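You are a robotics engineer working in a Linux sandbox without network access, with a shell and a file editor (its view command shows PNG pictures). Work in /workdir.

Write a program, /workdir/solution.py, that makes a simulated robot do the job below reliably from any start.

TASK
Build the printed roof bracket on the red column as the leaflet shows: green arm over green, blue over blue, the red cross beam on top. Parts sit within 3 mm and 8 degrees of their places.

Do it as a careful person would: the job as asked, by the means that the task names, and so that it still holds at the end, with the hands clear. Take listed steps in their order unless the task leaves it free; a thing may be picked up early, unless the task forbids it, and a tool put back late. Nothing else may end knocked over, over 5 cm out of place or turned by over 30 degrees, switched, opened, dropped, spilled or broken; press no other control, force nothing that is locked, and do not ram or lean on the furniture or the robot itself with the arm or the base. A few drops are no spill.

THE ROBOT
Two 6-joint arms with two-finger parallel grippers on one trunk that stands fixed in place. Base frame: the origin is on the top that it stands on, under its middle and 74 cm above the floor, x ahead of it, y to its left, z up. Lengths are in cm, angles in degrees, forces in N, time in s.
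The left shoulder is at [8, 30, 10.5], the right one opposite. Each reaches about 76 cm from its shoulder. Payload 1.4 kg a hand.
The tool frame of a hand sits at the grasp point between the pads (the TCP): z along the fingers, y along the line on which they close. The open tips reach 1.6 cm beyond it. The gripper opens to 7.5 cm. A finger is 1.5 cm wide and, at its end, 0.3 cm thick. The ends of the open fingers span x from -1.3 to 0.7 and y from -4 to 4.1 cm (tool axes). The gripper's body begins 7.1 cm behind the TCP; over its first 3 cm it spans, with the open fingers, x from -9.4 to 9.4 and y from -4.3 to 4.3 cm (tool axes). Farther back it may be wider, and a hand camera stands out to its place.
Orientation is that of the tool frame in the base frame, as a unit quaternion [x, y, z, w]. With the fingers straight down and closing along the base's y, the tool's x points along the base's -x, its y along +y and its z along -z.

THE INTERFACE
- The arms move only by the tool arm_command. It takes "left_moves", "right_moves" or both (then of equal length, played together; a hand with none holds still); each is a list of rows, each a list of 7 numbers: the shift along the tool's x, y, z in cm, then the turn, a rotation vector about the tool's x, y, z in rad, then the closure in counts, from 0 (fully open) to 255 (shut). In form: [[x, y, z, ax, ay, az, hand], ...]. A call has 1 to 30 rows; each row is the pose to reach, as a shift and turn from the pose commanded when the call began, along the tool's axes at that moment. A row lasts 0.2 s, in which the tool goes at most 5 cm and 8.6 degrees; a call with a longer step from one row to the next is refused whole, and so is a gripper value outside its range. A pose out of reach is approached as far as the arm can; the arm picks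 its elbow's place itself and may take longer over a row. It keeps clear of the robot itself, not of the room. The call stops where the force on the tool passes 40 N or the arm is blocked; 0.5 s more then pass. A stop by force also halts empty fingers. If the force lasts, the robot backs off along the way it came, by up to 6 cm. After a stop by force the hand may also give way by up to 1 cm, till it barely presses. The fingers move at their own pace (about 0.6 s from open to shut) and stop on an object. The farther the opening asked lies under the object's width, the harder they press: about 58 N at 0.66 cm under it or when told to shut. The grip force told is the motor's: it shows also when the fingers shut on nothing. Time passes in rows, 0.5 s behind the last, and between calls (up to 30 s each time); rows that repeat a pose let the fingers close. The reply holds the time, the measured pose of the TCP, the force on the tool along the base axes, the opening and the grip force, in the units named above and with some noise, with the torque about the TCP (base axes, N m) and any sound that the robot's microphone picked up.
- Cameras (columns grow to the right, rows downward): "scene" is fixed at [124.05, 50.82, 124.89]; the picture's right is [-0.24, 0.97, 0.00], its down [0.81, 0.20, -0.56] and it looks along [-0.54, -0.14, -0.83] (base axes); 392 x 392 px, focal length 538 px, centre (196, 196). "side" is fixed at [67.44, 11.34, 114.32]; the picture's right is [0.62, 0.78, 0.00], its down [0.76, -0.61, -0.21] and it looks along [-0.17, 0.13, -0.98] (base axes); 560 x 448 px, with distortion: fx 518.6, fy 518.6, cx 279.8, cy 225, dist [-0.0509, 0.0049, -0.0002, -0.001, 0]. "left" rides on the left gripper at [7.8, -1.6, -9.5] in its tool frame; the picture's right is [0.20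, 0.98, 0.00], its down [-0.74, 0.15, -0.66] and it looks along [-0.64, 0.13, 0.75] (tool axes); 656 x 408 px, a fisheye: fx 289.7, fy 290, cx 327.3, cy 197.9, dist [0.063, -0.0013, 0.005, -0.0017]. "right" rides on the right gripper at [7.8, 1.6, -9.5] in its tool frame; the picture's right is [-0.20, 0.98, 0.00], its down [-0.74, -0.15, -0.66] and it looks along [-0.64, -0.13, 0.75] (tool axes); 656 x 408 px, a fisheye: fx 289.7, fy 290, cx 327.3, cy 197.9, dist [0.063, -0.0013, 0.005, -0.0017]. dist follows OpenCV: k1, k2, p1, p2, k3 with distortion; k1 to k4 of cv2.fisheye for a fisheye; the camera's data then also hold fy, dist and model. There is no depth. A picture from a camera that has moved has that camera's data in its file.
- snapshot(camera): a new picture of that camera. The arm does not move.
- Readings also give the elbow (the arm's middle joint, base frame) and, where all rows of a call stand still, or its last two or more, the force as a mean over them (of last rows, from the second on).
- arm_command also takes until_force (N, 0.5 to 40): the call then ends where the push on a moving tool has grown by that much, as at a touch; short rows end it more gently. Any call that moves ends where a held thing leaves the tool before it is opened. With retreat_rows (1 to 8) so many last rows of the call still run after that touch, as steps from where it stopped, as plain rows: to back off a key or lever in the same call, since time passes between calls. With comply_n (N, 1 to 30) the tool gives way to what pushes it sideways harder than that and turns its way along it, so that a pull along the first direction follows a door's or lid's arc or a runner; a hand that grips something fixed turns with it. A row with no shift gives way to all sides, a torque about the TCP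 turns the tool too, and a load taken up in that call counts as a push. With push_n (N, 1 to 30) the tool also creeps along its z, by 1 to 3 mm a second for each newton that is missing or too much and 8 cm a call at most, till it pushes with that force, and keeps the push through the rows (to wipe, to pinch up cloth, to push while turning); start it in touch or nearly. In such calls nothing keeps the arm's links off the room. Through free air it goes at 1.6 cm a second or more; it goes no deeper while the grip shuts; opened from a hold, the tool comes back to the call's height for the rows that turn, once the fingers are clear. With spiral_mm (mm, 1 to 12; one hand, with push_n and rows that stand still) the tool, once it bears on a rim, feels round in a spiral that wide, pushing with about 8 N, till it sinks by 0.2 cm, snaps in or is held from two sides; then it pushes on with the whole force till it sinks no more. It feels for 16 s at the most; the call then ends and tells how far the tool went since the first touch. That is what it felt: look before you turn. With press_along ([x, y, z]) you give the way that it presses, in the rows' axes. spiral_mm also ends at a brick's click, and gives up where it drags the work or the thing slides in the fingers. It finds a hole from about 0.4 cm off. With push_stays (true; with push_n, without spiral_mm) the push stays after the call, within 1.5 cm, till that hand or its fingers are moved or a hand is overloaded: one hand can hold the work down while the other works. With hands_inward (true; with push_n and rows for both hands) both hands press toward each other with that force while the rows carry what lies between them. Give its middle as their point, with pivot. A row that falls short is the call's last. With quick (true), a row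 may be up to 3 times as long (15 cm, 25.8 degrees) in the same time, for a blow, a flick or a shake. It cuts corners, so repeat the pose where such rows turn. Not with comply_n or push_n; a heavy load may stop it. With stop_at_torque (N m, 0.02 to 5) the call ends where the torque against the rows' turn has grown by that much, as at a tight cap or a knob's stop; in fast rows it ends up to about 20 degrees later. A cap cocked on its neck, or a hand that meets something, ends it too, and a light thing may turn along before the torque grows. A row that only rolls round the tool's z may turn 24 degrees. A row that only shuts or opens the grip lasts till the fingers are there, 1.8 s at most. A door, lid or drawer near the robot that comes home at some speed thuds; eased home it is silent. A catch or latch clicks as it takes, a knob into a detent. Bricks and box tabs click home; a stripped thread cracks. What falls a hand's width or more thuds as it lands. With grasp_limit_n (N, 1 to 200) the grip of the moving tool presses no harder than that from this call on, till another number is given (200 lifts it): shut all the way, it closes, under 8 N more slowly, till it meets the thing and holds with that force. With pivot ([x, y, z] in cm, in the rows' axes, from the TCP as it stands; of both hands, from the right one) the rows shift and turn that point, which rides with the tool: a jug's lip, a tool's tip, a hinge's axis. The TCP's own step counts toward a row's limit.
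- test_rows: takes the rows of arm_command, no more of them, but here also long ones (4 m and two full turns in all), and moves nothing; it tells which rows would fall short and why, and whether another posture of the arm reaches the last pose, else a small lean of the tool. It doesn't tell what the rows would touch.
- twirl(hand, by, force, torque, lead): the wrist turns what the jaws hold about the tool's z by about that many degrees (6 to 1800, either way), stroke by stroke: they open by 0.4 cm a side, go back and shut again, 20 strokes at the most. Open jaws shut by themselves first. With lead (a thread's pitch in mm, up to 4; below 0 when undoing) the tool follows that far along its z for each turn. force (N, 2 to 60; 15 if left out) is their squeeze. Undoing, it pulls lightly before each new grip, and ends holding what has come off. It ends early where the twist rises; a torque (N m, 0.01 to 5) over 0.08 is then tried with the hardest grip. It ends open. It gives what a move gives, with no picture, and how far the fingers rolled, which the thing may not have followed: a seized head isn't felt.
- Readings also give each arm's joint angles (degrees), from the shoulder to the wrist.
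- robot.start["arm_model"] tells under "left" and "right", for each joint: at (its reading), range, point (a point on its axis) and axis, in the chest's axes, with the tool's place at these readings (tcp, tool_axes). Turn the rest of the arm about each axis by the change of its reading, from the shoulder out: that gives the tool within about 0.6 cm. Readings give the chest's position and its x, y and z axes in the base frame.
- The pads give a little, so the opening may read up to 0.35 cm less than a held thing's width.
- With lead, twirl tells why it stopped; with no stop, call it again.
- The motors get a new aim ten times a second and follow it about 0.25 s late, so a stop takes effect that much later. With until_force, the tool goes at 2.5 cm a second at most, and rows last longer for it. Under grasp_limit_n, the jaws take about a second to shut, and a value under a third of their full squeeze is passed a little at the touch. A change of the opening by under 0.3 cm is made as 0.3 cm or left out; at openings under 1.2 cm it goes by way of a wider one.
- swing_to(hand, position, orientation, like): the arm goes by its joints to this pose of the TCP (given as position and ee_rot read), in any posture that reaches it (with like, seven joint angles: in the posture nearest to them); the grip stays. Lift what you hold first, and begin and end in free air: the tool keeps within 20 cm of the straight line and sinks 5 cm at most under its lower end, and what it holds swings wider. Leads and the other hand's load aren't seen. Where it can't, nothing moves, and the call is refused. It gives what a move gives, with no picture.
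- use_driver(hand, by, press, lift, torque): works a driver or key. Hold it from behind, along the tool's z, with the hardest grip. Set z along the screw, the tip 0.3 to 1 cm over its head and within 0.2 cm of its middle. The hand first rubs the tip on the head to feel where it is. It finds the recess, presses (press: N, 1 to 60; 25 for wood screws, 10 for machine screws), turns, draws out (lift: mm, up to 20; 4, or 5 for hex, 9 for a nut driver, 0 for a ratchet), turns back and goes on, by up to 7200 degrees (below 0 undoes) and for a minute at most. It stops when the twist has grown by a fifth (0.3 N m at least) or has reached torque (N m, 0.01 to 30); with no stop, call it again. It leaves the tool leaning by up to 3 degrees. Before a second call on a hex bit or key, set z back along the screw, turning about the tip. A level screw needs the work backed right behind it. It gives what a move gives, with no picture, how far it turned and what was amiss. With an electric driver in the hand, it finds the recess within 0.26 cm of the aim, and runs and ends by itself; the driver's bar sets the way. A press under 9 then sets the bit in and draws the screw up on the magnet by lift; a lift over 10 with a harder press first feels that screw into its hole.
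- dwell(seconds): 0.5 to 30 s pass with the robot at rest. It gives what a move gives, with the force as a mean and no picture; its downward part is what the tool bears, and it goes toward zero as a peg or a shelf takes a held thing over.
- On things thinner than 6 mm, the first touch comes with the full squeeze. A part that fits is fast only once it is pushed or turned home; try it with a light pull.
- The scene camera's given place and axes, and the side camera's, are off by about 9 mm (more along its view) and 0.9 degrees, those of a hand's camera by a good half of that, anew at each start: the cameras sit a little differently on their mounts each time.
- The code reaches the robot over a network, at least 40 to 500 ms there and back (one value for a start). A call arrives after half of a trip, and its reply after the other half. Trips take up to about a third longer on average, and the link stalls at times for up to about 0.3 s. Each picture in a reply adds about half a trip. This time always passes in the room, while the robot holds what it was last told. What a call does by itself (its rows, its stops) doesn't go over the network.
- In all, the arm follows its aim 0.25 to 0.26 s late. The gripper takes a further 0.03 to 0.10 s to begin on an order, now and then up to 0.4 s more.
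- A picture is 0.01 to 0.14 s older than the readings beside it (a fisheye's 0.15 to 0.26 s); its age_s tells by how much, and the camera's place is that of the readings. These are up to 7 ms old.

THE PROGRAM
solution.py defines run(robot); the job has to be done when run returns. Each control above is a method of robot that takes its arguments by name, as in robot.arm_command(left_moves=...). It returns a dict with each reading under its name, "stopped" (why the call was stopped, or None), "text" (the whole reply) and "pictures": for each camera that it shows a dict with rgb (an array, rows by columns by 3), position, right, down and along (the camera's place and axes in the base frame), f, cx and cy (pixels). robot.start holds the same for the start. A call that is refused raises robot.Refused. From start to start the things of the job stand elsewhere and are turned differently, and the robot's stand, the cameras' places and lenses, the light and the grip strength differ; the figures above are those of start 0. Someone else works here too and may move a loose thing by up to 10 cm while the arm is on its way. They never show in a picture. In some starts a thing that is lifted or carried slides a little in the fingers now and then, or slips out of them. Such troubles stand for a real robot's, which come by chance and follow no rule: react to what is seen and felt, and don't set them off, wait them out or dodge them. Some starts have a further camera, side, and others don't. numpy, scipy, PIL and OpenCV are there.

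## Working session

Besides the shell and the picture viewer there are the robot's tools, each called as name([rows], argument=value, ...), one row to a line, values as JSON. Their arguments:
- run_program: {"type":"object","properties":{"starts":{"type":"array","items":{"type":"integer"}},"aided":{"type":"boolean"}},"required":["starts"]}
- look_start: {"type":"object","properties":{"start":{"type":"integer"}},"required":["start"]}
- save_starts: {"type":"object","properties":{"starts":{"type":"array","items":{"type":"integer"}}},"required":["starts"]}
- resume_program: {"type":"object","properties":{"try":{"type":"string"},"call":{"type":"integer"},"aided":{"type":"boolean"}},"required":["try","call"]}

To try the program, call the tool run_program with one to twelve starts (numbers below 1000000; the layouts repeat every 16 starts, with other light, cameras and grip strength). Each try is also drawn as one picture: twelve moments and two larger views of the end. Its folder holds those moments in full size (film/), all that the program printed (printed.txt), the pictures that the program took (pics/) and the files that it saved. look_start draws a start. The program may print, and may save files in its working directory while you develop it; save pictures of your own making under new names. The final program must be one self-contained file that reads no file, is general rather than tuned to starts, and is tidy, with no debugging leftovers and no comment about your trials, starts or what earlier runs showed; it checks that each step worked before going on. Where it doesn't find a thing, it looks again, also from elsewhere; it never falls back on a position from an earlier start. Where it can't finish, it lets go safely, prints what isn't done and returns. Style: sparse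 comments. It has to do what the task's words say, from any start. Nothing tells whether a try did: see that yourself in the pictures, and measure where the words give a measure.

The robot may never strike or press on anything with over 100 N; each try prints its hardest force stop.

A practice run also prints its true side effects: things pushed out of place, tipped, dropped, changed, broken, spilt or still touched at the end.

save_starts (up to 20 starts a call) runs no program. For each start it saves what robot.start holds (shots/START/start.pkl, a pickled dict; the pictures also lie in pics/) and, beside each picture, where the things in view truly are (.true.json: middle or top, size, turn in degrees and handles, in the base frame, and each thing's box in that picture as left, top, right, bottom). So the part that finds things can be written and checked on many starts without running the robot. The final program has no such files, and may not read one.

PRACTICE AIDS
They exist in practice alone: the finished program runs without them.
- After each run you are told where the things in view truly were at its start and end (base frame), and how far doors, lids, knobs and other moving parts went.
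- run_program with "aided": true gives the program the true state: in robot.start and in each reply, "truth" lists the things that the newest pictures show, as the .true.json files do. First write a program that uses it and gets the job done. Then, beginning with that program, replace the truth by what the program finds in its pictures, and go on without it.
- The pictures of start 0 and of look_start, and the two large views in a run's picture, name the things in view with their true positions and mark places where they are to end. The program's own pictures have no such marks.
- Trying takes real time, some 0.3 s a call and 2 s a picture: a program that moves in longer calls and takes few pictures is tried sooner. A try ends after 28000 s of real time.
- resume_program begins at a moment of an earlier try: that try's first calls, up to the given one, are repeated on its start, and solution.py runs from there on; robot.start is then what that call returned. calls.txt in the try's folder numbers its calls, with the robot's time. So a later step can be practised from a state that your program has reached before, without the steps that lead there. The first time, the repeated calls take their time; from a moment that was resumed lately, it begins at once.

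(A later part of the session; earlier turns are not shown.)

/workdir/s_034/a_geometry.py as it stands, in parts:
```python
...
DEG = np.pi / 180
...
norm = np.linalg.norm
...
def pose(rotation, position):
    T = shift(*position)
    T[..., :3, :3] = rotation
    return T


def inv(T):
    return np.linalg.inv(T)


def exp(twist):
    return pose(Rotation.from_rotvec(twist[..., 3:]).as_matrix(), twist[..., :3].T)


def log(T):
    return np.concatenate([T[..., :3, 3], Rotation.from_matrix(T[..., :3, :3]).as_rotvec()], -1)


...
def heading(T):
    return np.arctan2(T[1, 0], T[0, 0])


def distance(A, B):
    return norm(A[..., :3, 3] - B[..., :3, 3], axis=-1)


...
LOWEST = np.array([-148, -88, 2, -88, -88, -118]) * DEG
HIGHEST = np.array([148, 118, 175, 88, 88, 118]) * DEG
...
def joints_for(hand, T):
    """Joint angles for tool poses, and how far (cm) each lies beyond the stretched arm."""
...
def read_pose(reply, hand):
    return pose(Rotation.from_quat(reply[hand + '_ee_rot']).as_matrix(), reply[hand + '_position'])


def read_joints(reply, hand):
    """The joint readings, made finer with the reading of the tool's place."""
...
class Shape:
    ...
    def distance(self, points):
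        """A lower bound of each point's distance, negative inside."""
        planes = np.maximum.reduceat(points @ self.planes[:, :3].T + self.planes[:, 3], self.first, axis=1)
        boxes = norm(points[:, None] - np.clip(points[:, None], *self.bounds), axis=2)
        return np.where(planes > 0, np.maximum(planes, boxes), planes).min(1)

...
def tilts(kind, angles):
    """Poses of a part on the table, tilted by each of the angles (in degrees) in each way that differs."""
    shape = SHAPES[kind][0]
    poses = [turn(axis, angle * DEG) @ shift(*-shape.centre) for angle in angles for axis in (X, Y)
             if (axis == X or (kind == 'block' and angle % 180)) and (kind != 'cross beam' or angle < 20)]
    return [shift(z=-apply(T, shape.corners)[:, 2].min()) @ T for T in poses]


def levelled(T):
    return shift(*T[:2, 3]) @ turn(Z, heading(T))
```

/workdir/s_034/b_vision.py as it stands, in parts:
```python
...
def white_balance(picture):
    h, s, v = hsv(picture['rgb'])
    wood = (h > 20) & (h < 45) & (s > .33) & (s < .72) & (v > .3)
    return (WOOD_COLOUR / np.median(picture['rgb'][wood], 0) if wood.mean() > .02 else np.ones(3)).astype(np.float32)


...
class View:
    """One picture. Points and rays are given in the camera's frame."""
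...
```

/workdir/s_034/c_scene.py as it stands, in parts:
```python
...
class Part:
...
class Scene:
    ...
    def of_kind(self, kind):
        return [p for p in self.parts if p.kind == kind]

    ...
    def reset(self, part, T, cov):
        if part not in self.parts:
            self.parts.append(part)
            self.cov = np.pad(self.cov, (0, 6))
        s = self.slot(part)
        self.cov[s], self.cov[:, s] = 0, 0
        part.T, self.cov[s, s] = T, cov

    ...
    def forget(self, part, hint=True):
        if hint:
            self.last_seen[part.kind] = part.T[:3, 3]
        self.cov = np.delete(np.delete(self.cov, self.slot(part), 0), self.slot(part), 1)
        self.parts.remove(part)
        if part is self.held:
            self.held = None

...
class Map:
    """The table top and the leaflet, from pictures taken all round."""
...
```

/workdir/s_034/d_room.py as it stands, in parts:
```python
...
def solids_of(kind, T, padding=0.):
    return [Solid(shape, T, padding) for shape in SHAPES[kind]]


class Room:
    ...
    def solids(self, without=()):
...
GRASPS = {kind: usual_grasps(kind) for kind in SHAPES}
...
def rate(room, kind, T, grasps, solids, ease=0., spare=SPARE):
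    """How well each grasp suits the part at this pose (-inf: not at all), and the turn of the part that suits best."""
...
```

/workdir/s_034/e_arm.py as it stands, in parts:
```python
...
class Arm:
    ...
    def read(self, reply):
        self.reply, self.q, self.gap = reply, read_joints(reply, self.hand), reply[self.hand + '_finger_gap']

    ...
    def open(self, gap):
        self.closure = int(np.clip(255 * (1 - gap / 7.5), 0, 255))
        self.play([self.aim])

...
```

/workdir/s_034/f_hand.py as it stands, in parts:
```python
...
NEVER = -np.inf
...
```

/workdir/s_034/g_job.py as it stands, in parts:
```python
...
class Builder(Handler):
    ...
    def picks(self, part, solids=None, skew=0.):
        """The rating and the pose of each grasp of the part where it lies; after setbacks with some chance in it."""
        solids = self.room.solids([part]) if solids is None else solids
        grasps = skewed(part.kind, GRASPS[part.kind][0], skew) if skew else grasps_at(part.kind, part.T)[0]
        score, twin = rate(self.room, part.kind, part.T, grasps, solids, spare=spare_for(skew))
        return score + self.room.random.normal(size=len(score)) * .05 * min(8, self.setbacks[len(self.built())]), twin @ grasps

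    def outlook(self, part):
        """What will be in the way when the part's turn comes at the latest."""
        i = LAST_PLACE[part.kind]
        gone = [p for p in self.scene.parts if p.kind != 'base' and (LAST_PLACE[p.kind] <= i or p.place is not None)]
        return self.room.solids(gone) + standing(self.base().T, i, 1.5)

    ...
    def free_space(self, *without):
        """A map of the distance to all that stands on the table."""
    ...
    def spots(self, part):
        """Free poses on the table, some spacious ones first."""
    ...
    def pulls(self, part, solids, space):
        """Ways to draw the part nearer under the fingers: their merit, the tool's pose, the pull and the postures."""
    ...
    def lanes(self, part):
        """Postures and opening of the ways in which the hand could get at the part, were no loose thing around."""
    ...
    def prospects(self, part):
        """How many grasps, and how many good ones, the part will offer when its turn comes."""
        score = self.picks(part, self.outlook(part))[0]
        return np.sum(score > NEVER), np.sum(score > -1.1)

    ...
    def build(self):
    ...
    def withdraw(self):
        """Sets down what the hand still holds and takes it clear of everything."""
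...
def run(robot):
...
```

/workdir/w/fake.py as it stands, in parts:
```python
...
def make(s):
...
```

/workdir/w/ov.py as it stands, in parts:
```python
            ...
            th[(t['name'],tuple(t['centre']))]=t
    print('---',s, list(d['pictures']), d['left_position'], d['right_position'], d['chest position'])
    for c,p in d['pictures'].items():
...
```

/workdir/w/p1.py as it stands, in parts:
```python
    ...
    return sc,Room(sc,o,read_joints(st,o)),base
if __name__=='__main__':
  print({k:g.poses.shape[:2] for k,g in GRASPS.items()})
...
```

```bash
cd /workdir; cat w/ev.sh; awk '$1>=31 && $1<=135' runs/034_start7018/dev.txt | tr -s ' ' | cut -c1-130
```

```text
# ev.sh run/start [from to] : main events
f=/workdir/runs/${1/\//_start}/dev.txt
grep -v "glide\|travel\|home\|gap\|tipped 0\|  look n=[0-9]* [^h]\|look n=[0-9]* $" $f | awk -v a=${2:-0} -v b=${3:-99999} '$1>=a && $1<=b && $1+0==$1' | sed 's/  */ /g' | cut -c1-${4:-130} | awk '{k=$0;sub(/^ ?[0-9]+ [0-9.]+/,"",k)} k!=p{print} {p=k}'
 31 70.7 look n=15 
 31 70.7 PICK 0.8 block [ 34.8 -37.29 0.01] grasp [ 0.49 -0. 2.04] lean 7 [-14. 13. 114. 48. 0. 17.]
 33 79.7 travel 1 free 2.9 [ 0.13 0.14 0.06 0. -0.24 -0.13]
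 36 81.0 look n=15 
 37 84.1 glide [1.2 0.5 1.6 -0.3 -0.1 0.2]
 39 86.3 home 0.80 [-0.6 -0.4 -0.4 0.1 0.0 -0.2]
 40 88.2 glide [0.1 -1.5 0.7 0.0 -0.1 -0.3]
 41 89.9 glide [0.2 -0.3 0.5 0.0 0.1 0.1]
 42 89.9 look n=15 
 43 92.0 glide [-0.1 -0.1 0.5 0.1 -0.1 -0.0]
 43 92.0 home 0.12 [-0.1 -0.1 0.5 0.1 -0.1 -0.0]
 45 96.4 gap 2.95
 45 96.4 PUT [ 30.39 -19.66 0. ] tilt 0
 46 96.4 look n=15 held 1.00/35 [0.2 -0.2 -1.4 0.2 -1.1 0.0]
 47 99.8 travel 1 free 3.0 [ 0.03 0.11 0.19 -0.54 0.13 0.25]
 49 99.8 look n=15 held 0.98/58 [0.7 -0.3 2.5 0.2 -2.6 -0.2] B:0.67/33
 50 103.9 glide [0.4 -0.0 1.3 -0.0 -0.3 0.2]
 51 105.4 glide [0.6 0.9 -0.3 -0.1 -0.1 -0.2]
 52 107.0 glide [-1.1 -0.5 -0.7 0.1 0.4 -0.0]
 53 108.5 glide [1.2 -0.5 0.4 0.2 -0.0 -0.2]
 56 112.5 look n=15 B:0.55/33
 56 112.5 PICK cap [ 2.88 -15.16 -0. ] grasp [0.96 0. 2.59] lean 22 [102. -35. 150. 48. -16. -40.]
 57 119.6 travel 2 free 1.5 [-0.24 -0.11 0.13 0.04 -0.08 0.11]
 60 121.0 look n=15 SB:0.56/27 P:0.00/99
 61 123.6 glide [0.9 0.5 0.3 0.2 -0.2 -0.3]
 62 124.7 home 0.52 [-0.0 0.4 0.1 -0.0 0.2 0.2]
 63 126.6 glide [-0.2 0.5 0.7 0.1 0.3 0.1]
 64 128.3 glide [-1.0 -0.6 -0.2 -0.2 -0.1 0.1]
 65 128.3 look n=15 
 66 130.2 glide [0.6 0.6 1.2 -0.1 -0.2 -0.0]
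 69 133.5 home 0.92 [0.7 0.6 1.2 -0.1 -0.2 -0.0]
 71 137.3 gap 5.55
 71 137.3 PUT [ 48.57 -33.22 7.21] tilt 0
 72 137.3 look n=15 held 1.00/150 [-1.0 -0.1 -0.3 0.1 0.1 0.4] SB:0.65/23 P:0.00/99
 74 146.2 travel 3 free 1.2 [ 0.36 0.61 -2.44 1.76 -0.39 -0.35]
 76 146.2 look n=15 held 0.95/147 [-0.9 -0.1 -0.3 0.1 0.1 0.5]
 77 149.5 glide [0.9 2.0 5.1 -0.4 0.4 -0.2]
 78 151.0 glide [0.1 -0.3 0.2 -0.3 -0.2 0.1]
 79 152.3 glide [-0.4 -0.1 1.3 0.1 -0.2 0.1]
 80 152.3 look n=15 held 0.99/149 [-1.0 -0.1 -0.3 0.1 0.2 0.4]
 84 157.2 home 0.15 [-0.1 0.1 -0.0 0.1 -0.0 0.0]
 85 158.9 glide [0.6 0.8 4.0 0.1 -0.2 0.0]
 86 160.4 glide [-0.1 0.7 1.1 0.1 -0.1 0.0]
 86 160.4 tipped 0.00
 87 161.7 glide [-0.1 0.7 1.5 0.1 -0.1 0.0]
 88 163.0 glide [-0.0 0.7 1.4 0.1 -0.1 0.0]
 88 163.0 home 0.72 [-0.0 0.7 -1.9 0.1 -0.1 0.0]
 91 167.0 look n=15 
 91 167.0 PLACED 0 cap [0.0 -0.3 0.2 -0.1 -0.0 -0.2] goal [-0.0 -0.0 -0.0 -0.0 0.0 -0.0] (0.9914529914529915, 117)
 91 167.0 PICK short green arm [ 30.41 -41.02 0.02] grasp [ 5.57 -0. 2.12] lean 15 [-22. -11. 138. 40. -6. -13.]
 93 173.9 travel 1 free 3.0 [ 0.77 -0.29 -1.18 1.2 -0.06 -0.73]
 96 175.1 look n=15 B:0.53/34
 97 178.0 glide [2.3 2.1 8.2 -0.2 -0.8 0.1]
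 97 178.0 home 3.22 [2.3 2.1 8.2 -0.2 -0.8 0.1]
 98 179.9 glide [2.1 1.5 8.5 -0.2 -0.6 0.1]
 99 179.9 look n=15 B:0.66/35
 99 179.9 home 2.36 [1.9 1.3 23.5 -0.1 -0.7 0.1]
 99 179.9 SETBACK the fingers did not get round the short green arm
 100 183.0 PICK short green arm [ 30.4 -41.02 0.02] grasp [ 5.64 -0. 2.04] lean 23 [-21. -18. 144. 34. -8. -14.]
 101 186.0 travel 1 free 3.0 [ 0.34 -0.38 -1.3 1.34 0.01 -0.29]
 104 187.2 look n=15 B:0.61/33
 105 190.2 glide [1.9 1.9 7.5 -0.1 -0.7 -0.2]
 107 192.4 home 0.42 [0.4 -0.1 0.8 -0.1 0.1 0.2]
 108 194.3 glide [-0.2 -0.1 0.6 -0.1 -0.0 -0.0]
 109 196.0 glide [0.2 -0.4 -0.2 -0.1 -0.0 -0.1]
 110 196.0 look n=15 B:0.66/56 P:0.30/43
 111 198.5 glide [-0.6 -0.2 -0.4 -0.3 0.0 0.2]
 113 200.7 home 0.45 [-0.2 0.4 0.2 0.0 -0.1 0.1]
 115 204.7 gap 1.71
 115 204.7 PUT [ 48.58 -33.23 9.04] tilt 0
 116 204.7 look n=15 held 0.97/29 [-0.3 -0.3 -0.7 -0.0 0.4 -0.5]
 117 208.9 travel 1 free 2.5 [ 0.26 -0.31 -1.41 1.19 -0.54 -0.54]
 119 208.9 look n=15 held 1.00/32 [-0.5 -0.4 -0.4 -0.0 0.3 -0.5]
 119 208.9 SETBACK the short green arm cannot be put there as it is held
 119 208.9 PUT [ 35.43 -40.28 0. ] tilt 0
 120 208.9 look n=15 held 0.97/32 [-0.6 -0.4 -0.2 0.0 0.4 -0.5]
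 121 215.7 travel 2 free 2.1 [ 0.72 -0.48 -1.37 1.76 -0.21 -0.59]
 123 215.7 look n=15 held 0.93/30 [-0.7 -0.5 -0.1 -0.1 0.5 -0.5]
 124 219.1 glide [0.1 2.4 7.1 0.1 -0.0 0.1]
 125 220.6 glide [0.8 -0.3 0.6 -0.2 -0.1 0.1]
 126 222.1 glide [-0.1 0.1 0.3 0.0 0.0 -0.3]
 127 223.6 glide [0.1 -0.1 0.1 -0.1 -0.4 -0.1]
 130 227.4 look n=15 
 130 227.4 PICK short green arm [ 35.43 -40.28 -0. ] grasp [ 5.57 -0. 2.12] lean 15 [-17. -1. 129. 39. -7. -15.]
 131 231.4 travel 1 free 3.0 [ 0.59 -0.69 -0.73 0.86 -0.36 -0.5 ]
 134 232.6 look n=15 
 135 235.2 glide [2.1 1.5 8.8 -0.3 -0.7 -0.0]
 135 235.2 home 2.61 [2.1 1.5 8.8 -0.3 -0.7 -0.0]
```

View /workdir/runs/034_start7018/film.png

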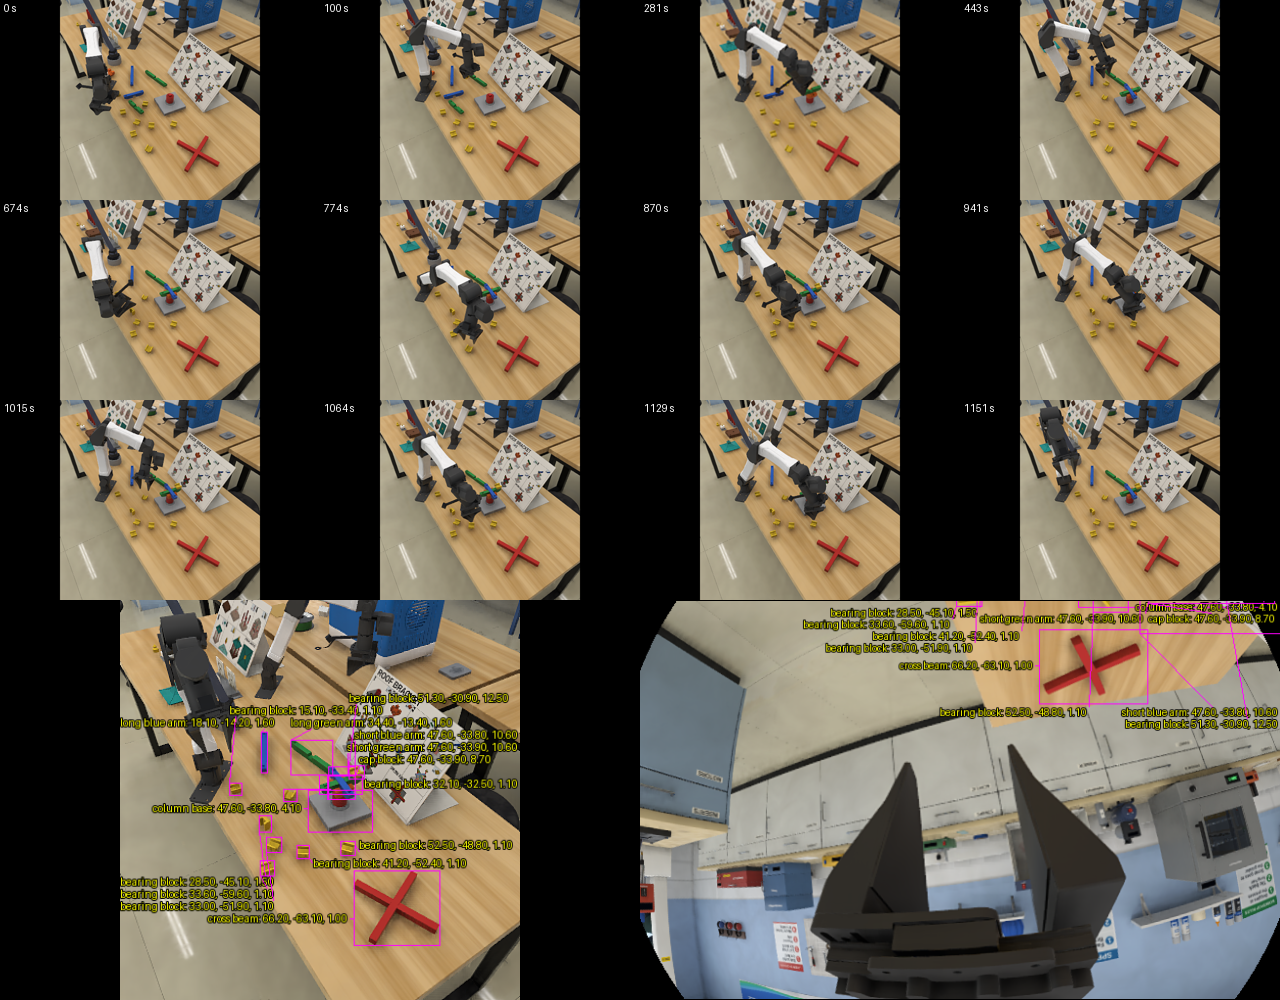

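```bash
cd /workdir && cat > w/o7018.py <<'EOF'
import glob,pickle,numpy as np
exec(''.join(open(f).read() for f in sorted(glob.glob('/workdir/s/[a-y]_*.py'))))
np.set_printoptions(precision=2,suppress=True,linewidth=190)
st,LOG,ST,leaf,h=pickle.load(open('/workdir/runs/034_start7018/log.pkl','rb'))
C=None
for n,(name,kw,r) in enumerate(LOG[:100],1):
    if name=='swing_to': C=pose(Rotation.from_quat(kw['orientation']).as_matrix(),kw['position'])
    if name=='arm_command' and C is not None:
        rows=np.array(kw[h+'_moves']);P=np.array([C@exp(x[:6]) for x in rows]);C=P[-1]
        q,s=joints_for(h,P)
        if n>=55:
            odd=[k for k in r if not k.startswith(('left_','right_','chest')) and k not in('time_s','stopped','text','pictures','truth')]
            print(n,len(rows),r['time_s'],'err',(read_pose(r,h)-C)[:3,3],'q',read_joints(r,h)/DEG,'slack %.1f'%(s.min()/DEG),odd)
        if n in(73,74): print(r['text'][:300]);print(q[::3]/DEG)
print(LOWEST/DEG,HIGHEST/DEG)
EOF
python w/o7018.py | cut -c1-200; grep travel runs/034_start7018/dev.txt | tr -s ' ' | awk 'NR%6==0' | cut -c1-100
```

```text
55 11 112.5 err [-0.04 -0.05 -0.17] q [ 17.87   3.27 110.48  66.01  -4.22 -43.69] slack -1196.3 ["right joints allow a turn about the tool's z of"]
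57 21 119.6 err [ 0.1  -0.06 -0.04] q [101.82 -36.1  142.11  58.4  -15.48 -39.4 ] slack -1670.0 ["right joints allow a turn about the tool's z of"]
59 1 121.0 err [ 0.05 -0.06 -0.09] q [102.03 -35.81 142.08  58.4  -15.57 -39.71] slack -1664.6 ["right joints allow a turn about the tool's z of"]
61 4 123.6 err [0.09 0.05 0.03] q [102.21 -35.   143.98  55.48 -15.69 -39.9 ] slack -1711.8 ["right joints allow a turn about the tool's z of"]
62 2 124.7 err [0.07 0.07 0.05] q [102.09 -34.94 143.97  55.38 -15.11 -39.39] slack -1712.2 ["right joints allow a turn about the tool's z of"]
63 6 126.6 err [0.06 0.08 0.09] q [102.19 -34.42 147.09  51.64 -15.11 -39.59] slack -1786.7 ["right joints allow a turn about the tool's z of"]
64 5 128.3 err [-0.04  0.03  0.07] q [103.1  -33.39 149.35  48.95 -15.7  -40.39] slack -1842.0 ["right joints allow a turn about the tool's z of"]
66 3 130.2 err [0.02 0.09 0.18] q [102.63 -33.19 149.9   47.97 -15.67 -40.01] slack -1864.0 ["right joints allow a turn about the tool's z of"]
67 2 131.3 err [0.08 0.13 0.28] q [102.62 -33.19 149.91  47.98 -15.68 -40.01] slack -1870.9 ["right joints allow a turn about the tool's z of"]
68 2 132.4 err [0.14 0.17 0.37] q [102.62 -33.19 149.91  47.98 -15.68 -40.01] slack -1877.8 ["right joints allow a turn about the tool's z of"]
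69 2 133.5 err [0.2  0.22 0.47] q [102.62 -33.19 149.91  47.98 -15.68 -40.01] slack -1884.7 ["right joints allow a turn about the tool's z of"]
70 1 135.0 err [0.22 0.17 0.42] q [102.59 -33.31 150.08  47.89 -15.62 -39.8 ] slack -1884.7 ["right joints allow a turn about the tool's z of"]
71 8 137.3 err [0.19 0.09 0.24] q [102.37 -35.1  142.    57.89 -15.53 -39.7 ] slack -1872.6 ["right joints allow a turn about the tool's z of"]
73 30 145.3 err [0.04 0.26 0.73] q [-4.78 33.02 52.09 81.17 13.21 41.3 ] slack -1680.5 ["right joints allow a turn about the tool's z of"]
time_s: 145.3
left_position: [39.71, 29.66, 12.52]
left_ee_rot: [0.001, 1.0, -0.002, -0.013]
left_wrist_force: [0.3, 0.2, -0.5]
left_torque: [-0.02, -0.01, -0.05]
left_finger_gap: 7.5
left_grasp_force: 0.1
left_joint angles: [0.4, 26.0, 0.0, 72.7, 82.7, 89.8, 0.4]
left_elbow: [19.58, 29.91, 34.21]
r
[[102.06 -36.12 142.66  57.58 -14.63 -40.05]
 [ 96.46 -38.25 140.63  60.29  -9.51 -39.43]
 [ 88.91 -36.37 135.83  62.46  -7.31 -34.42]
 [ 68.56 -29.1  121.99  67.5   -3.55 -18.93]
 [ 47.9  -21.73 107.95  72.63   0.26  -3.2 ]
 [ 28.73 -14.88  94.91  77.39   3.8   11.4 ]
 [ 10.78  -8.47  82.7   81.84   7.1   25.06]
 [ -1.74  -3.98  74.17  84.97   9.4   34.59]
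 [ -3.02   9.14  67.17  82.94  10.94  37.18]
 [ -4.65  25.97  58.21  80.31  12.92  40.48]]
74 1 146.2 err [0.01 0.17 0.61] q [-4.93 33.04 52.32 81.09 13.29 41.4 ] slack -187.1 ["right joints allow a turn about the tool's z of"]
time_s: 146.2
left_position: [39.71, 29.66, 12.52]
left_ee_rot: [0.001, 1.0, -0.002, -0.013]
left_wrist_force: [0.0, 0.6, 0.6]
left_mean force: [0.22, 0.11, -0.32]
left_torque: [-0.05, 0.02, 0.03]
left_finger_gap: 7.5
left_grasp_force: 0.1
left_joint angles: [0.4, 26.0, 0.0, 72.7, 82.7, 89.8, 0.4]
l
[[-5.29 32.44 54.75 79.33 13.68 41.76]]
77 8 149.5 err [0.07 0.18 0.52] q [-5.11 30.58 66.02 70.13 13.3  41.5 ] slack -329.2 ["right joints allow a turn about the tool's z of"]
78 4 151.0 err [0.13 0.14 0.54] q [-5.48 29.54 69.92 66.8  13.61 42.2 ] slack -373.7 ["right joints allow a turn about the tool's z of"]
79 3 152.3 err [0.11 0.13 0.66] q [-5.63 29.47 70.72 66.17 14.09 42.21] slack -383.3 ["right joints allow a turn about the tool's z of"]
81 2 153.9 err [0.03 0.06 0.7 ] q [-5.63 29.42 71.08 65.87 14.09 42.21] slack -382.0 ["right joints allow a turn about the tool's z of"]
82 2 155.0 err [-0.03  0.08  0.78] q [-5.49 29.66 70.69 66.12 13.91 41.6 ] slack -376.9 ["right joints allow a turn about the tool's z of"]
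83 2 156.1 err [-0.01  0.02  0.74] q [-5.5  29.84 70.64 66.01 13.8  41.9 ] slack -375.9 ["right joints allow a turn about the tool's z of"]
84 2 157.2 err [-0.02  0.03  0.74] q [-5.4  29.78 70.7  66.01 13.8  41.9 ] slack -375.3 ["right joints allow a turn about the tool's z of"]
85 5 158.9 err [0.07 0.1  1.14] q [-5.31 29.76 71.72 64.85 13.8  41.79] slack -401.1 ["right joints allow a turn about the tool's z of"]
86 4 160.4 err [0.02 0.09 0.85] q [-5.32 29.61 73.5  63.29 13.79 41.8 ] slack -413.2 ["right joints allow a turn about the tool's z of"]
87 3 161.7 err [0.02 0.09 0.89] q [-5.32 29.61 73.5  63.29 13.79 41.8 ] slack -414.4 ["right joints allow a turn about the tool's z of"]
88 3 163.0 err [0.03 0.09 0.88] q [-5.32 29.61 73.89 62.88 13.79 41.8 ] slack -419.0 ["right joints allow a turn about the tool's z of"]
89 1 164.1 err [0.03 0.07 0.89] q [-5.34 29.62 73.85 62.94 13.78 41.81] slack -419.0 ["right joints allow a turn about the tool's z of"]
90 11 167.0 err [-0.    0.12  0.89] q [-5.31 32.68 54.11 79.52 13.8  41.8 ] slack -410.6 ["right joints allow a turn about the tool's z of"]
92 1 170.4 err [0.01 0.11 0.83] q [-5.32 32.7  54.21 79.41 13.79 41.7 ] slack -204.7 ["right joints allow a turn about the tool's z of"]
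93 14 173.9 err [0.2  0.26 0.6 ] q [-20.68 -14.97 125.11  58.37  -5.58 -13.61] slack -1314.1 ["right joints allow a turn about the tool's z of"]
95 1 175.1 err [0.2  0.26 0.6 ] q [-20.67 -14.97 125.11  58.37  -5.58 -13.51] slack -1314.1 ["right joints allow a turn about the tool's z of"]
97 7 178.0 err [0.24 0.2  0.81] q [-21.03 -13.92 131.87  50.2   -5.62 -13.39] slack -1461.7 ["right joints allow a turn about the tool's z of"]
98 6 179.9 err [0.22 0.13 0.84] q [-21.21 -12.77 134.5   46.56  -5.61 -13.2 ] slack -1522.2 ["right joints allow a turn about the tool's z of"]
100 8 183.0 err [0.13 0.15 0.48] q [-21.21 -14.71 127.39  55.9   -5.61 -13.2 ] slack -1512.3 ["right joints allow a turn about the tool's z of"]
[-148.  -88.    2.  -88.  -88. -118.] [148. 118. 175.  88.  88. 118.]
 11 26.9 travel 1 free 3.0 [-0.3 -0.08 0.08 0.07 0.2 0.19]
 23 51.8 travel 1 free 3.0 [ 0.42 -0.24 0.47 -0.01 -0.39 -0.3 ]
 57 119.6 travel 2 free 1.5 [-0.24 -0.11 0.13 0.04 -0.08 0.11]
 131 231.4 travel 1 free 3.0 [ 0.59 -0.69 -0.73 0.86 -0.36 -0.5 ]
 225 373.2 travel 2 free 1.9 [ 0.31 -1.12 -0.64 0.85 0.04 -0.5 ]
 275 461.6 travel 1 free 3.0 [ 0.62 0.74 -4.07 2.56 -0.81 -0.46]
 295 503.4 travel 1 free 3.0 [ 0.34 -0.31 -1.35 1.44 0.29 -0.9 ]
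 336 613.8 travel 1 free 2.6 [ 0.42 -1.16 -0.54 1.17 0.35 -0.12]
 382 716.1 travel 2 free 1.0 [ 0.37 -0.8 -0.73 0.98 -0.23 -0.43]
 435 798.9 travel 1 free 2.7 [ 0.39 1.64 -4.18 2.29 -0.78 -0.77]
 485 879.1 travel 1 free 1.3 [ 0.28 -0.94 -0.84 1.24 -0.26 0.05]
 515 941.0 travel 2 free 1.3 [ 0.26 -0.37 -1.12 1.4 -0.11 0.12]
 558 1014.5 travel 3 free 1.3 [ 0.45 0.47 -2.06 2.01 -0.1 -0.78]
 601 1086.9 travel 2 free 1.4 [ 0.71 -0.71 -1.22 1.08 -0.5 -0.96]
```

```bash
cd /workdir && cat > w/drift.py <<'EOF'
import glob,pickle,numpy as np
exec(''.join(open(f).read() for f in sorted(glob.glob('/workdir/s/[a-y]_*.py'))))
np.set_printoptions(precision=2,suppress=True,linewidth=190)
for d in sorted(glob.glob('/workdir/runs/0[23]*/log.pkl')):
    try: st,LOG,ST,leaf,h=pickle.load(open(d,'rb'))
    except Exception as e: continue
    tr={int(l.split()[0]) for l in open(d.replace('log.pkl','dev.txt')) if ' travel ' in l}
    C=None;E=[];sw=[]
    for n,(name,kw,r) in enumerate(LOG,1):
        if not isinstance(r,dict): continue
        if name=='swing_to': C=pose(Rotation.from_quat(kw['orientation']).as_matrix(),kw['position']);sw.append((n,round(float(distance(read_pose(r,h),C)),2)))
        if name=='arm_command' and C is not None:
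            C=C@exp(np.array(kw[h+'_moves'][-1][:6]))
            if n in tr: E.append(np.r_[(read_pose(r,h)-C)[:3,3],norm(log(inv(C)@read_pose(r,h))[3:])/DEG])
    if len(E)<20: continue
    E=np.array(E);e=norm(E[:,:3],axis=1)
    print(d.split('/')[3],len(E),'med %.2f p90 %.2f max %.2f | zmax %.2f last20'%(np.median(e),np.percentile(e,90),e.max(),E[:,2].max()),E[-20:].mean(0),sw[1:4])
    if '7018' in d: T=LOG[67][2]['text']
print(T[T.index('right_position'):][:900])
EOF
python w/drift.py | cut -c1-170
```

```text
022_start25 41 med 0.22 p90 0.37 max 0.64 | zmax 0.28 last20 [-0.01 -0.06 -0.08  0.31] []
022_start30 36 med 0.23 p90 0.48 max 0.75 | zmax 0.54 last20 [-0.03 -0.05 -0.08  0.32] []
028_start84 46 med 0.50 p90 1.04 max 1.53 | zmax 0.26 last20 [-0.33  0.08 -0.6   1.68] []
029_start84 74 med 0.22 p90 0.92 max 1.50 | zmax 0.30 last20 [-0.06 -0.07 -0.1   0.4 ] []
029_start95 71 med 0.27 p90 0.58 max 1.59 | zmax 0.32 last20 [ 0.12 -0.02 -0.13  0.45] []
029_start96 74 med 0.19 p90 0.39 max 1.44 | zmax 0.39 last20 [ 0.02  0.06 -0.01  0.41] [(366, 0.05)]
029_start98 77 med 0.18 p90 1.22 max 1.56 | zmax 0.22 last20 [ 0.04 -0.05 -0.06  0.46] []
030_start100 78 med 0.20 p90 0.98 max 1.62 | zmax 0.38 last20 [-0.12 -0.01 -0.1   0.42] []
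030_start101 72 med 0.19 p90 1.12 max 1.77 | zmax 0.30 last20 [-0.11  0.03 -0.04  0.38] []
030_start102 64 med 0.19 p90 0.32 max 3.50 | zmax 0.64 last20 [-0.05 -0.    0.06  0.43] []
030_start103 70 med 0.15 p90 0.44 max 1.44 | zmax 0.34 last20 [-0.04 -0.03 -0.05  0.43] [(404, 0.01)]
030_start104 69 med 0.21 p90 0.62 max 1.32 | zmax 0.38 last20 [-0.01  0.02 -0.11  0.69] []
030_start105 68 med 0.17 p90 0.83 max 1.51 | zmax 0.34 last20 [-0.06 -0.04 -0.02  0.54] []
030_start106 53 med 0.16 p90 0.27 max 0.87 | zmax 0.66 last20 [ 0.01 -0.06  0.    0.5 ] [(475, 0.1), (482, 0.06)]
030_start107 61 med 0.15 p90 0.25 max 0.41 | zmax 0.23 last20 [-0.05 -0.07 -0.02  0.35] [(38, 0.03), (140, 0.12)]
030_start108 75 med 0.19 p90 0.49 max 1.47 | zmax 0.36 last20 [-0.02 -0.04 -0.07  0.42] [(432, 0.03)]
030_start109 64 med 0.20 p90 0.74 max 1.66 | zmax 0.23 last20 [ 0.04 -0.04 -0.11  0.47] []
030_start110 65 med 0.19 p90 0.89 max 1.34 | zmax 0.38 last20 [-0.09 -0.06 -0.1   0.4 ] []
030_start111 65 med 0.21 p90 0.36 max 1.48 | zmax 0.34 last20 [-0.07  0.16 -0.06  0.4 ] []
033_start5010 78 med 0.18 p90 1.14 max 1.49 | zmax 0.30 last20 [-0.02 -0.03 -0.09  0.46] []
034_start7008 79 med 0.22 p90 0.93 max 1.83 | zmax 0.27 last20 [-0.07  0.03 -0.11  0.43] []
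034_start7009 60 med 0.19 p90 0.39 max 1.53 | zmax 0.37 last20 [-0.05 -0.03 -0.04  0.43] []
034_start7010 89 med 0.23 p90 1.13 max 1.69 | zmax 0.33 last20 [-0.02 -0.02 -0.05  0.45] [(583, 0.02)]
034_start7012 81 med 0.22 p90 1.20 max 1.66 | zmax 0.33 last20 [-0.1   0.01 -0.05  0.39] []
034_start7013 73 med 0.20 p90 1.10 max 1.32 | zmax 0.43 last20 [-0.02  0.    0.03  0.41] []
034_start7014 58 med 0.17 p90 0.35 max 1.51 | zmax 0.31 last20 [ 0.   -0.05 -0.16  0.52] []
034_start7015 64 med 0.18 p90 0.67 max 2.02 | zmax 0.23 last20 [-0.01 -0.03 -0.15  0.39] []
034_start7016 60 med 0.19 p90 0.57 max 1.86 | zmax 0.22 last20 [-0.04 -0.01 -0.08  0.43] []
034_start7017 87 med 0.22 p90 0.74 max 1.78 | zmax 0.74 last20 [-0.03 -0.06  0.01  0.46] []
034_start7018 88 med 0.74 p90 1.01 max 1.16 | zmax 1.15 last20 [0.1  0.2  0.82 0.54] []
034_start7020 61 med 0.22 p90 0.68 max 1.44 | zmax 0.39 last20 [-0.05 -0.09 -0.02  0.48] []
034_start7023 62 med 0.19 p90 0.43 max 1.47 | zmax 0.42 last20 [ 0.06 -0.01  0.01  0.45] []
right_position: [4.39, -14.72, 2.73]
right_ee_rot: [-0.494, 0.848, 0.082, 0.17]
right_wrist_force: [-0.2, 1.0, 0.3]
right_torque: [0.0, 0.0, -0.01]
right_finger_gap: 7.45
right_grasp_force: 0.1
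right_joint angles: [102.6, -33.2, 0.0, 149.9, 48.0, 105.7, 40.0]
right_elbow: [8.71, -42.21, 32.6]
right joints allow a turn about the tool's z of: [0.0, -20.0]
chest position: [0.0, 0.02, 10.52]
chest axes: [[1.0, 0.0, 0.0], [0.0, 1.0, 0.0], [0.0, 0.0, 1.0]]
```

```bash
cd /workdir && bash w/ev.sh 034/7017 0 9999 150 | grep -i "cross\|PLACED\|AUDIT\|SWE\|END\|PUT \[[56][0-9]"
```

```text
 45 96.6 PUT [51.44 13.87 0. ] tilt 0
 56 110.5 PICK 0.8 cross beam [63.71 50. -0.01] grasp [-6.74 0. 1.86] lean 37 [ 9. 55. 50. 49. 29. 42.]
 73 138.1 PUT [59.69 46.09 0. ] tilt 0
 111 201.7 PICK cross beam [59.59 46.11 0. ] grasp [-9.78 0. 1.76] lean 45 [ 23. 23. 111. 3. -15. -20.]
 125 239.5 SWEEP arc 27 slope 0 block [81.29 38.1 -0.01] r 75.7 [-8.01 8.81 0. ] [-9. 58. 47. 34. 25. 24.]
 134 260.7 SWEPT True (0.696969696969697, 33) [73.48 46.63 -0.01] r 69.5
 135 260.7 SWEEP arc 27 slope 0 block [73.56 46.61 -0.01] r 69.6 [-10.02 6.44 0. ] [-5. 49. 65. 32. 32. 35.]
 144 282.1 SWEPT True (1.0, 23) [64.15 52.8 -0.01] r 62.5
 145 282.1 SWEEP arc 0 slope 10 block [64.12 52.74 -0.01] r 62.4 [-11.9 -1.57 0. ] [ 18. 38. 82. 15. -15. -5.]
 154 304.2 SWEPT True (0.6333333333333333, 30) [51.95 51.02 -0.01] r 50.5
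 154 304.2 PUT [62.05 55.09 2.58] tilt 14
 165 323.4 EXPECT cross beam True (0.970954356846473, 241) [-0.02 -0.06 1. ]
 177 346.1 PUT [52. 46.19 0. ] tilt 0
 220 470.4 SWEEP arc 8 slope 0 cross beam [62.1 55.2 -0. ] r 61.5 [-2.47 1.7 0. ] [ 1. 54. 49. 55. 23. 41.]
 229 489.9 SWEPT True (1.0, 184) [62.11 55.16 0. ] r 61.5
 252 540.8 SWEEP arc 8 slope 0 cross beam [62.11 55.17 -0. ] r 61.5 [-2.67 1.36 0. ] [-4. 57. 48. 48. 39. 49.]
 261 559.5 SWEPT True (1.0, 174) [61.99 55.48 0. ] r 61.5
 284 611.7 SWEEP arc 8 slope 0 cross beam [62.02 55.47 0. ] r 61.5 [-2.67 1.36 0. ] [-3. 59. 44. 52. 37. 48.]
 293 631.3 SWEPT True (1.0, 184) [62.03 55.44 0. ] r 61.5
 319 690.5 SWEEP arc 8 slope 0 cross beam [62.03 55.44 0.01] r 61.5 [-2.47 1.7 0. ] [ 1. 53. 50. 55. 22. 41.]
 328 709.8 SWEPT True (0.9937106918238994, 159) [61.97 55.36 0.02] r 61.5
 351 765.9 SWEEP arc 8 slope 0 cross beam [62. 55.37 0.02] r 61.5 [-2.47 1.7 0. ] [ 1. 53. 51. 54. 23. 41.]
 360 784.1 SWEPT True (0.9866666666666667, 150) [61.95 55.33 0.02] r 61.4
 383 837.7 SWEEP arc 8 slope 0 cross beam [61.99 55.34 0.02] r 61.5 [-2.47 1.7 0. ] [ 1. 53. 50. 55. 23. 41.]
 392 858.1 SWEPT True (1.0, 166) [62.04 55.38 0.02] r 61.5
 435 927.0 PLACED 0 cap [0.2 -0.1 0.2 0.2 -0.0 0.2] goal [-0.0 -0.0 0.0 -0.0 0.0 -0.0] (0.9922480620155039, 129)
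 469 973.8 PLACED 1 short green arm [0.7 0.2 0.3 0.5 -0.1 -0.1] goal [0.0 -0.1 0.3 0.0 -0.0 -0.0] (0.972972972972973, 74)
 500 1018.3 PLACED 2 short blue arm [0.7 -1.0 0.2 -0.1 -0.3 0.4] goal [0.6 -0.8 0.3 -0.0 -0.0 0.2] (0.9848484848484849, 66)
 511 1039.4 PUT [51.94 33.61 11.44] tilt 0
 530 1062.4 PLACED 3 block [1.1 1.1 0.2 0.3 0.0 0.8] goal [0.9 1.1 0.2 0.0 -0.0 1.0] (0.9830508474576272, 59)
 544 1084.2 PUT [51.31 26.81 11.4 ] tilt 0
 561 1106.7 PLACED 6 block [0.8 1.4 -0.2 0.2 0.2 0.7] goal [-0.0 1.5 -0.2 -0.0 -0.0 1.3] (0.9836065573770492, 61)
 597 1158.2 PLACED 4 block [0.6 -0.8 0.3 -0.3 -0.3 0.8] goal [-0.1 -0.5 0.3 0.0 0.0 0.4] (1.0, 46)
 626 1200.1 PLACED 5 block [-0.3 0.3 0.2 -0.2 -0.2 0.2] goal [-0.4 0.1 0.3 -0.0 0.0 0.3] (0.95, 60)
 664 1249.2 PLACED 7 long green arm [0.7 0.8 0.2 0.4 0.1 0.2] goal [0.7 0.2 0.2 0.0 -0.0 0.2] (0.9714285714285714, 70)
 702 1301.1 PLACED 8 long blue arm [1.1 -1.6 0.1 -0.2 -0.8 0.8] goal [0.3 -1.5 0.3 -0.0 0.0 0.5] (0.9508196721311475, 61)
 715 1322.4 PUT [55.06 36.15 15.05] tilt 0
 732 1344.6 PLACED 9 block [2.7 1.3 0.2 0.3 0.1 0.4] goal [2.1 0.9 0.2 -0.0 0.0 0.4] (0.9577464788732394, 71)
 746 1365.8 PUT [53.92 23.75 14.97] tilt 0
 770 1393.9 PLACED 12 block [-1.1 4.6 -0.2 0.3 0.3 0.8] goal [-1.1 4.5 -0.2 0.0 -0.0 2.0] (0.8857142857142857, 70)
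 805 1442.1 PLACED 10 block [1.7 2.2 0.4 -0.3 -0.0 2.9] goal [0.8 2.5 0.4 -0.0 0.0 2.2] (1.0, 42)
 838 1496.0 PLACED 11 block [-1.3 2.7 0.4 0.0 -0.1 1.9] goal [-2.2 2.7 0.4 0.0 0.0 2.2] (0.8846153846153846, 52)
 838 1496.0 SETBACK no way to bring a cross beam to its place
 839 1509.4 END 0 cap [0.3 -0.1 0.1 0.1 -0.1 2.0]
 839 1509.4 END 1 short green arm [0.1 0.2 0.5 0.3 0.5 2.1]
 839 1509.4 END 2 short blue arm [-0.2 -0.3 0.4 -0.6 -0.2 2.6]
 839 1509.4 END 3 block [0.3 2.0 0.2 0.2 0.2 1.9]
 839 1509.4 END 4 block [0.0 1.3 0.3 -0.2 -0.1 2.8]
 839 1509.4 END 5 block [-0.1 1.5 0.5 0.1 -0.2 2.4]
 839 1509.4 END 6 block [0.6 2.5 0.3 0.4 -0.1 1.3]
 839 1509.4 END 7 long green arm [2.1 0.7 0.4 0.0 0.0 2.2]
 839 1509.4 END 8 long blue arm [0.8 -1.1 0.3 -0.3 -0.1 2.3]
 839 1509.4 END 9 block [2.2 4.3 -0.1 -0.1 0.1 1.9]
 839 1509.4 END 10 block [0.7 2.7 0.1 0.2 0.2 2.7]
 839 1509.4 END 11 block [-1.3 2.7 0.4 0.0 -0.1 1.9]
 839 1509.4 END 12 block [-0.8 4.8 -0.0 0.1 0.2 1.0]
```

```bash
cd /workdir/w && cat p1.py | head -30; cat fakeall.sh; cat > fromlog.py <<'EOF'
# fromlog.py run/start call [seeds] : the kinematic stand-in goes on from a logged state
from fake import *
def state(run,call,seed=0):
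    d='/workdir/runs/'+run.replace('/','_start');st,LOG,ST,leaf,h=pickle.load(open(d+'/log.pkl','rb'))
    b=make(int(run.split('/')[1])%16);sc=b.scene
    def picture(n): p=dict(LOG[n-1][2]['pictures'][h]);p['rgb']=cv2.imdecode(p['rgb'],1);return p
    def load(s):
        for p in list(sc.parts): sc.forget(p,False)
        sc.errors=s[3]
        for kind,T,place,held in s[4]:
            p=Part(kind,T);sc.reset(p,T,np.eye(6)*1e-4);p.place=place
            if held: sc.held=p;b.arm.closure=255;b.arm.width=b.arm.gap=s[2];b.taken_from=levelled([x[1] for x in ST[10][4] if x[0]==kind][0])
        b.arm.q=b.arm.aim=b.arm.wanted=s[1]
    g=white_balance(picture(ST[0][0]));load(ST[10]);sc.table=Map(sc,[(View(picture(s[0]),g),s[1]) for s in ST[:11]]);sc.leaflet=leaf
    load([s for s in ST if s[0]<=call][-1]);b.room.random=np.random.default_rng(seed)
    return b
if __name__=='__main__':
    for seed in range(int(sys.argv[3]) if len(sys.argv)>3 else 1):
        t=time.time();b=state(sys.argv[1],int(sys.argv[2]),seed)
        try: b.build();b.withdraw()
        except (Stuck,Setback) as e: print('STUCK',e)
        print(sys.argv[1],seed,' '.join(b.trace),'t%.0f'%(time.time()-t),flush=True)
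EOF
cat > t7017.py <<'EOF'
from fromlog import *
b=state('034/7017',190);sc=b.scene;X_=sc.of_kind('cross beam')[0]
print('held',sc.held,'prospects',b.prospects(X_),'now',np.sum(b.picks(X_)[0]>NEVER),[(s,int(np.sum(b.picks(X_,skew=s*DEG)[0]>NEVER))) for s in(9,-9,17,-17,25,-25)],'pulls',len(b.pulls(X_,b.room.solids([X_]),b.free_space(X_))))
b=state('034/7017',154);sc=b.scene;X_=sc.held;B_=min(sc.of_kind('block'),key=lambda p:norm(p.T[:2,3]-(52,51)))
for lane in (next(iter(b.lanes(B_))),None):
    b.lane=lane;S=list(b.spots(X_));now=b.room.solids();later=b.outlook(X_);print('lane',lane is not None,len(S))
    for T,w in S[:30]:
        print('  ',T[:2,3].round(1),round(heading(T)/DEG%90),[round(rate(b.room,X_.kind,T@r,inv(X_.T)[None],now,.15)[0][0],1) for r in tilts(X_.kind,(0,14))],'up',[int(np.sum(rate(b.room,X_.kind,T,GRASPS[X_.kind][0],s)[0]>NEVER)) for s in (later+now,later)],'block',int(np.sum(b.picks(B_,b.room.solids([B_])+solids_of(X_.kind,T))[0]>NEVER)))
EOF
python t7017.py 2>&1 | sed 's/np.float64//g'
```

```text
from load import *
def true_scene(s):
    tr=truth_of(s);base=[T for k,T in tr if k=='base'][0];h='left' if base[1,3]>0 else 'right';o='right' if h=='left' else 'left'
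    st=pickle.load(open(f'/workdir/shots/{s}/start.pkl','rb'))
    sc=Scene(h,inv(read_pose(st,h))@camera_pose(st['pictures'][h]))
    for k,T in tr:
        if k=='leaflet': sc.leaflet=T@shift(y=-9.65)
        else: sc.reset(Part(k,T),*lying(T))
    return sc,Room(sc,o,read_joints(st,o)),base
if __name__=='__main__':
  print({k:g.poses.shape[:2] for k,g in GRASPS.items()})
  for s in range(16):
    t=time.time();sc,room,base=true_scene(s)
    st=lambda n,skip=None:[x for i,p in enumerate(PLACES[:n]) if i!=skip for x in solids_of(p.kind,base@p.pose)]
    fixed=room.solids(sc.loose());W=[]
    for i,p in enumerate(PLACES):
        n=7 if 3<=i<7 else 13 if 9<=i<13 else i
        W.append(rate_grasps(room,p.kind,base@p.pose,fixed+st(n,i)).max(0)+GRASPS[p.kind].merits)
    print(s,'place',' '.join('%.1f'%w.max() for w in W))
    order={p.kind:i for i,p in enumerate(PLACES)};out=[]
    for p in sorted(sc.loose(),key=lambda p:order[p.kind]):
        r=norm(p.T[:2,3]-FOOT[sc.hand][:2])
        if p.kind=='block':
            gone=[o for o in sc.loose() if order[o.kind]<3]
            a=rate_grasps(room,p.kind,p.T,room.solids([p])).max(0);b=rate_grasps(room,p.kind,p.T,room.solids([p]+gone)+st(7)).max(0)
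            c=rate_grasps(room,p.kind,p.T,room.solids([o for o in sc.loose() if o.kind!='cross beam'])+st(13)).max(0)
            out.append('b%d:%s%s%s/%d%d'%(r,*['n' if x.max()>-9 else '-' for x in(a,b,c)],sum((b+W[i]).max()>-9 for i in range(3,7)),sum((c+W[i]).max()>-9 for i in range(9,13))))
        else:
            i=order[p.kind];gone=[o for o in sc.loose() if order[o.kind]<=i]
            a=rate_grasps(room,p.kind,p.T,room.solids([p])).max(0);b=rate_grasps(room,p.kind,p.T,room.solids(gone)+st(i)).max(0)
export OMP_NUM_THREADS=1 OPENBLAS_NUM_THREADS=1
(python fake.py 0 1 2 3 4 5 6 7 > f0.txt 2>&1 & sleep 3; python fake.py 8 9 10 11 12 13 14 15 > f1.txt 2>&1; wait); cat f0.txt f1.txt | uniq -c | cut -c5-200
held None prospects (np.int64(0), np.int64(0)) now 0 [(9, 15), (-9, 2), (17, 32), (-17, 18), (25, 26), (-25, 0)] pulls 0
lane True 6
   [66.6 42.7] 37 [(-inf), (-inf)] up [0, 0] block 8
   [66.1 41.4] 36 [(-inf), (-0.2)] up [0, 0] block 8
   [66.5 39.3] 40 [(-inf), (-0.5)] up [0, 0] block 8
   [66.  37.5] 90 [(-inf), (-inf)] up [0, 0] block 7
   [67.7 34.3] 85 [(-inf), (-0.4)] up [0, 0] block 8
   [66.5 38.9] 22 [(-inf), (-0.2)] up [0, 0] block 8
lane False 50
   [65.4 44.3] 10 [(-0.9), (-0.5)] up [0, 0] block 8
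   [64.2 48.1] 25 [(-inf), (-0.4)] up [8, 8] block 8
   [66.8 41.3] 88 [(-0.5), (-0.4)] up [0, 0] block 8
   [64.  48.8] 37 [(-inf), (-0.2)] up [0, 0] block 8
   [65.4 40.4] 83 [(-0.5), (-0.2)] up [0, 0] block 8
   [65.5 46.6] 11 [(-0.5), (-0.5)] up [20, 20] block 8
   [63.  49.1] 34 [(-inf), (-0.7)] up [4, 4] block 8
   [65.6 38.6] 74 [(-0.5), (-0.4)] up [0, 0] block 8
   [65.2 45. ] 41 [(-inf), (-0.2)] up [0, 0] block 7
   [67.4 38.4] 70 [(-0.6), (-inf)] up [0, 0] block 8
   [65.9 42.5] 66 [(-0.5), (-inf)] up [0, 0] block 8
   [62.  43.9] 89 [(-0.5), (-0.2)] up [2, 2] block 8
   [61.6 46.4] 28 [(-inf), (-0.4)] up [0, 0] block 8
   [66.  41.9] 63 [(-0.5), (-0.4)] up [0, 0] block 8
   [59.6 48.4] 24 [(-0.5), (-0.5)] up [13, 13] block 7
   [66. 38.] 89 [(-inf), (-inf)] up [0, 0] block 7
   [63.8 44.2] 39 [(-inf), (-inf)] up [0, 0] block 7
   [64.9 37.1] 67 [(-0.6), (-1.1)] up [0, 0] block 8
   [57.8 46.8] 7 [(-0.5), (-0.2)] up [41, 41] block 7
   [65.  43.9] 32 [(-inf), (-inf)] up [0, 0] block 7
   [64.9 48.2] 52 [(-inf), (-inf)] up [0, 0] block 8
   [58.9 44.8] 6 [(-0.5), (-inf)] up [4, 4] block 8
   [63.6 48.5] 47 [(-inf), (-0.2)] up [0, 0] block 8
   [66.5 37.8] 87 [(-inf), (-0.5)] up [0, 0] block 7
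   [61.9 46.6] 86 [(-1.3), (-1.3)] up [24, 24] block 7
   [65.8 44.2] 63 [(-0.5), (-inf)] up [0, 0] block 8
   [65.3 41.5] 25 [(-inf), (-inf)] up [0, 0] block 7
   [60.7 44.3] 14 [(-0.9), (-0.2)] up [2, 2] block 8
   [56.7 45.8] 88 [(-inf), (-0.7)] up [50, 50] block 6
   [66.6 37.7] 8 [(-inf), (-0.2)] up [0, 0] block 7
```

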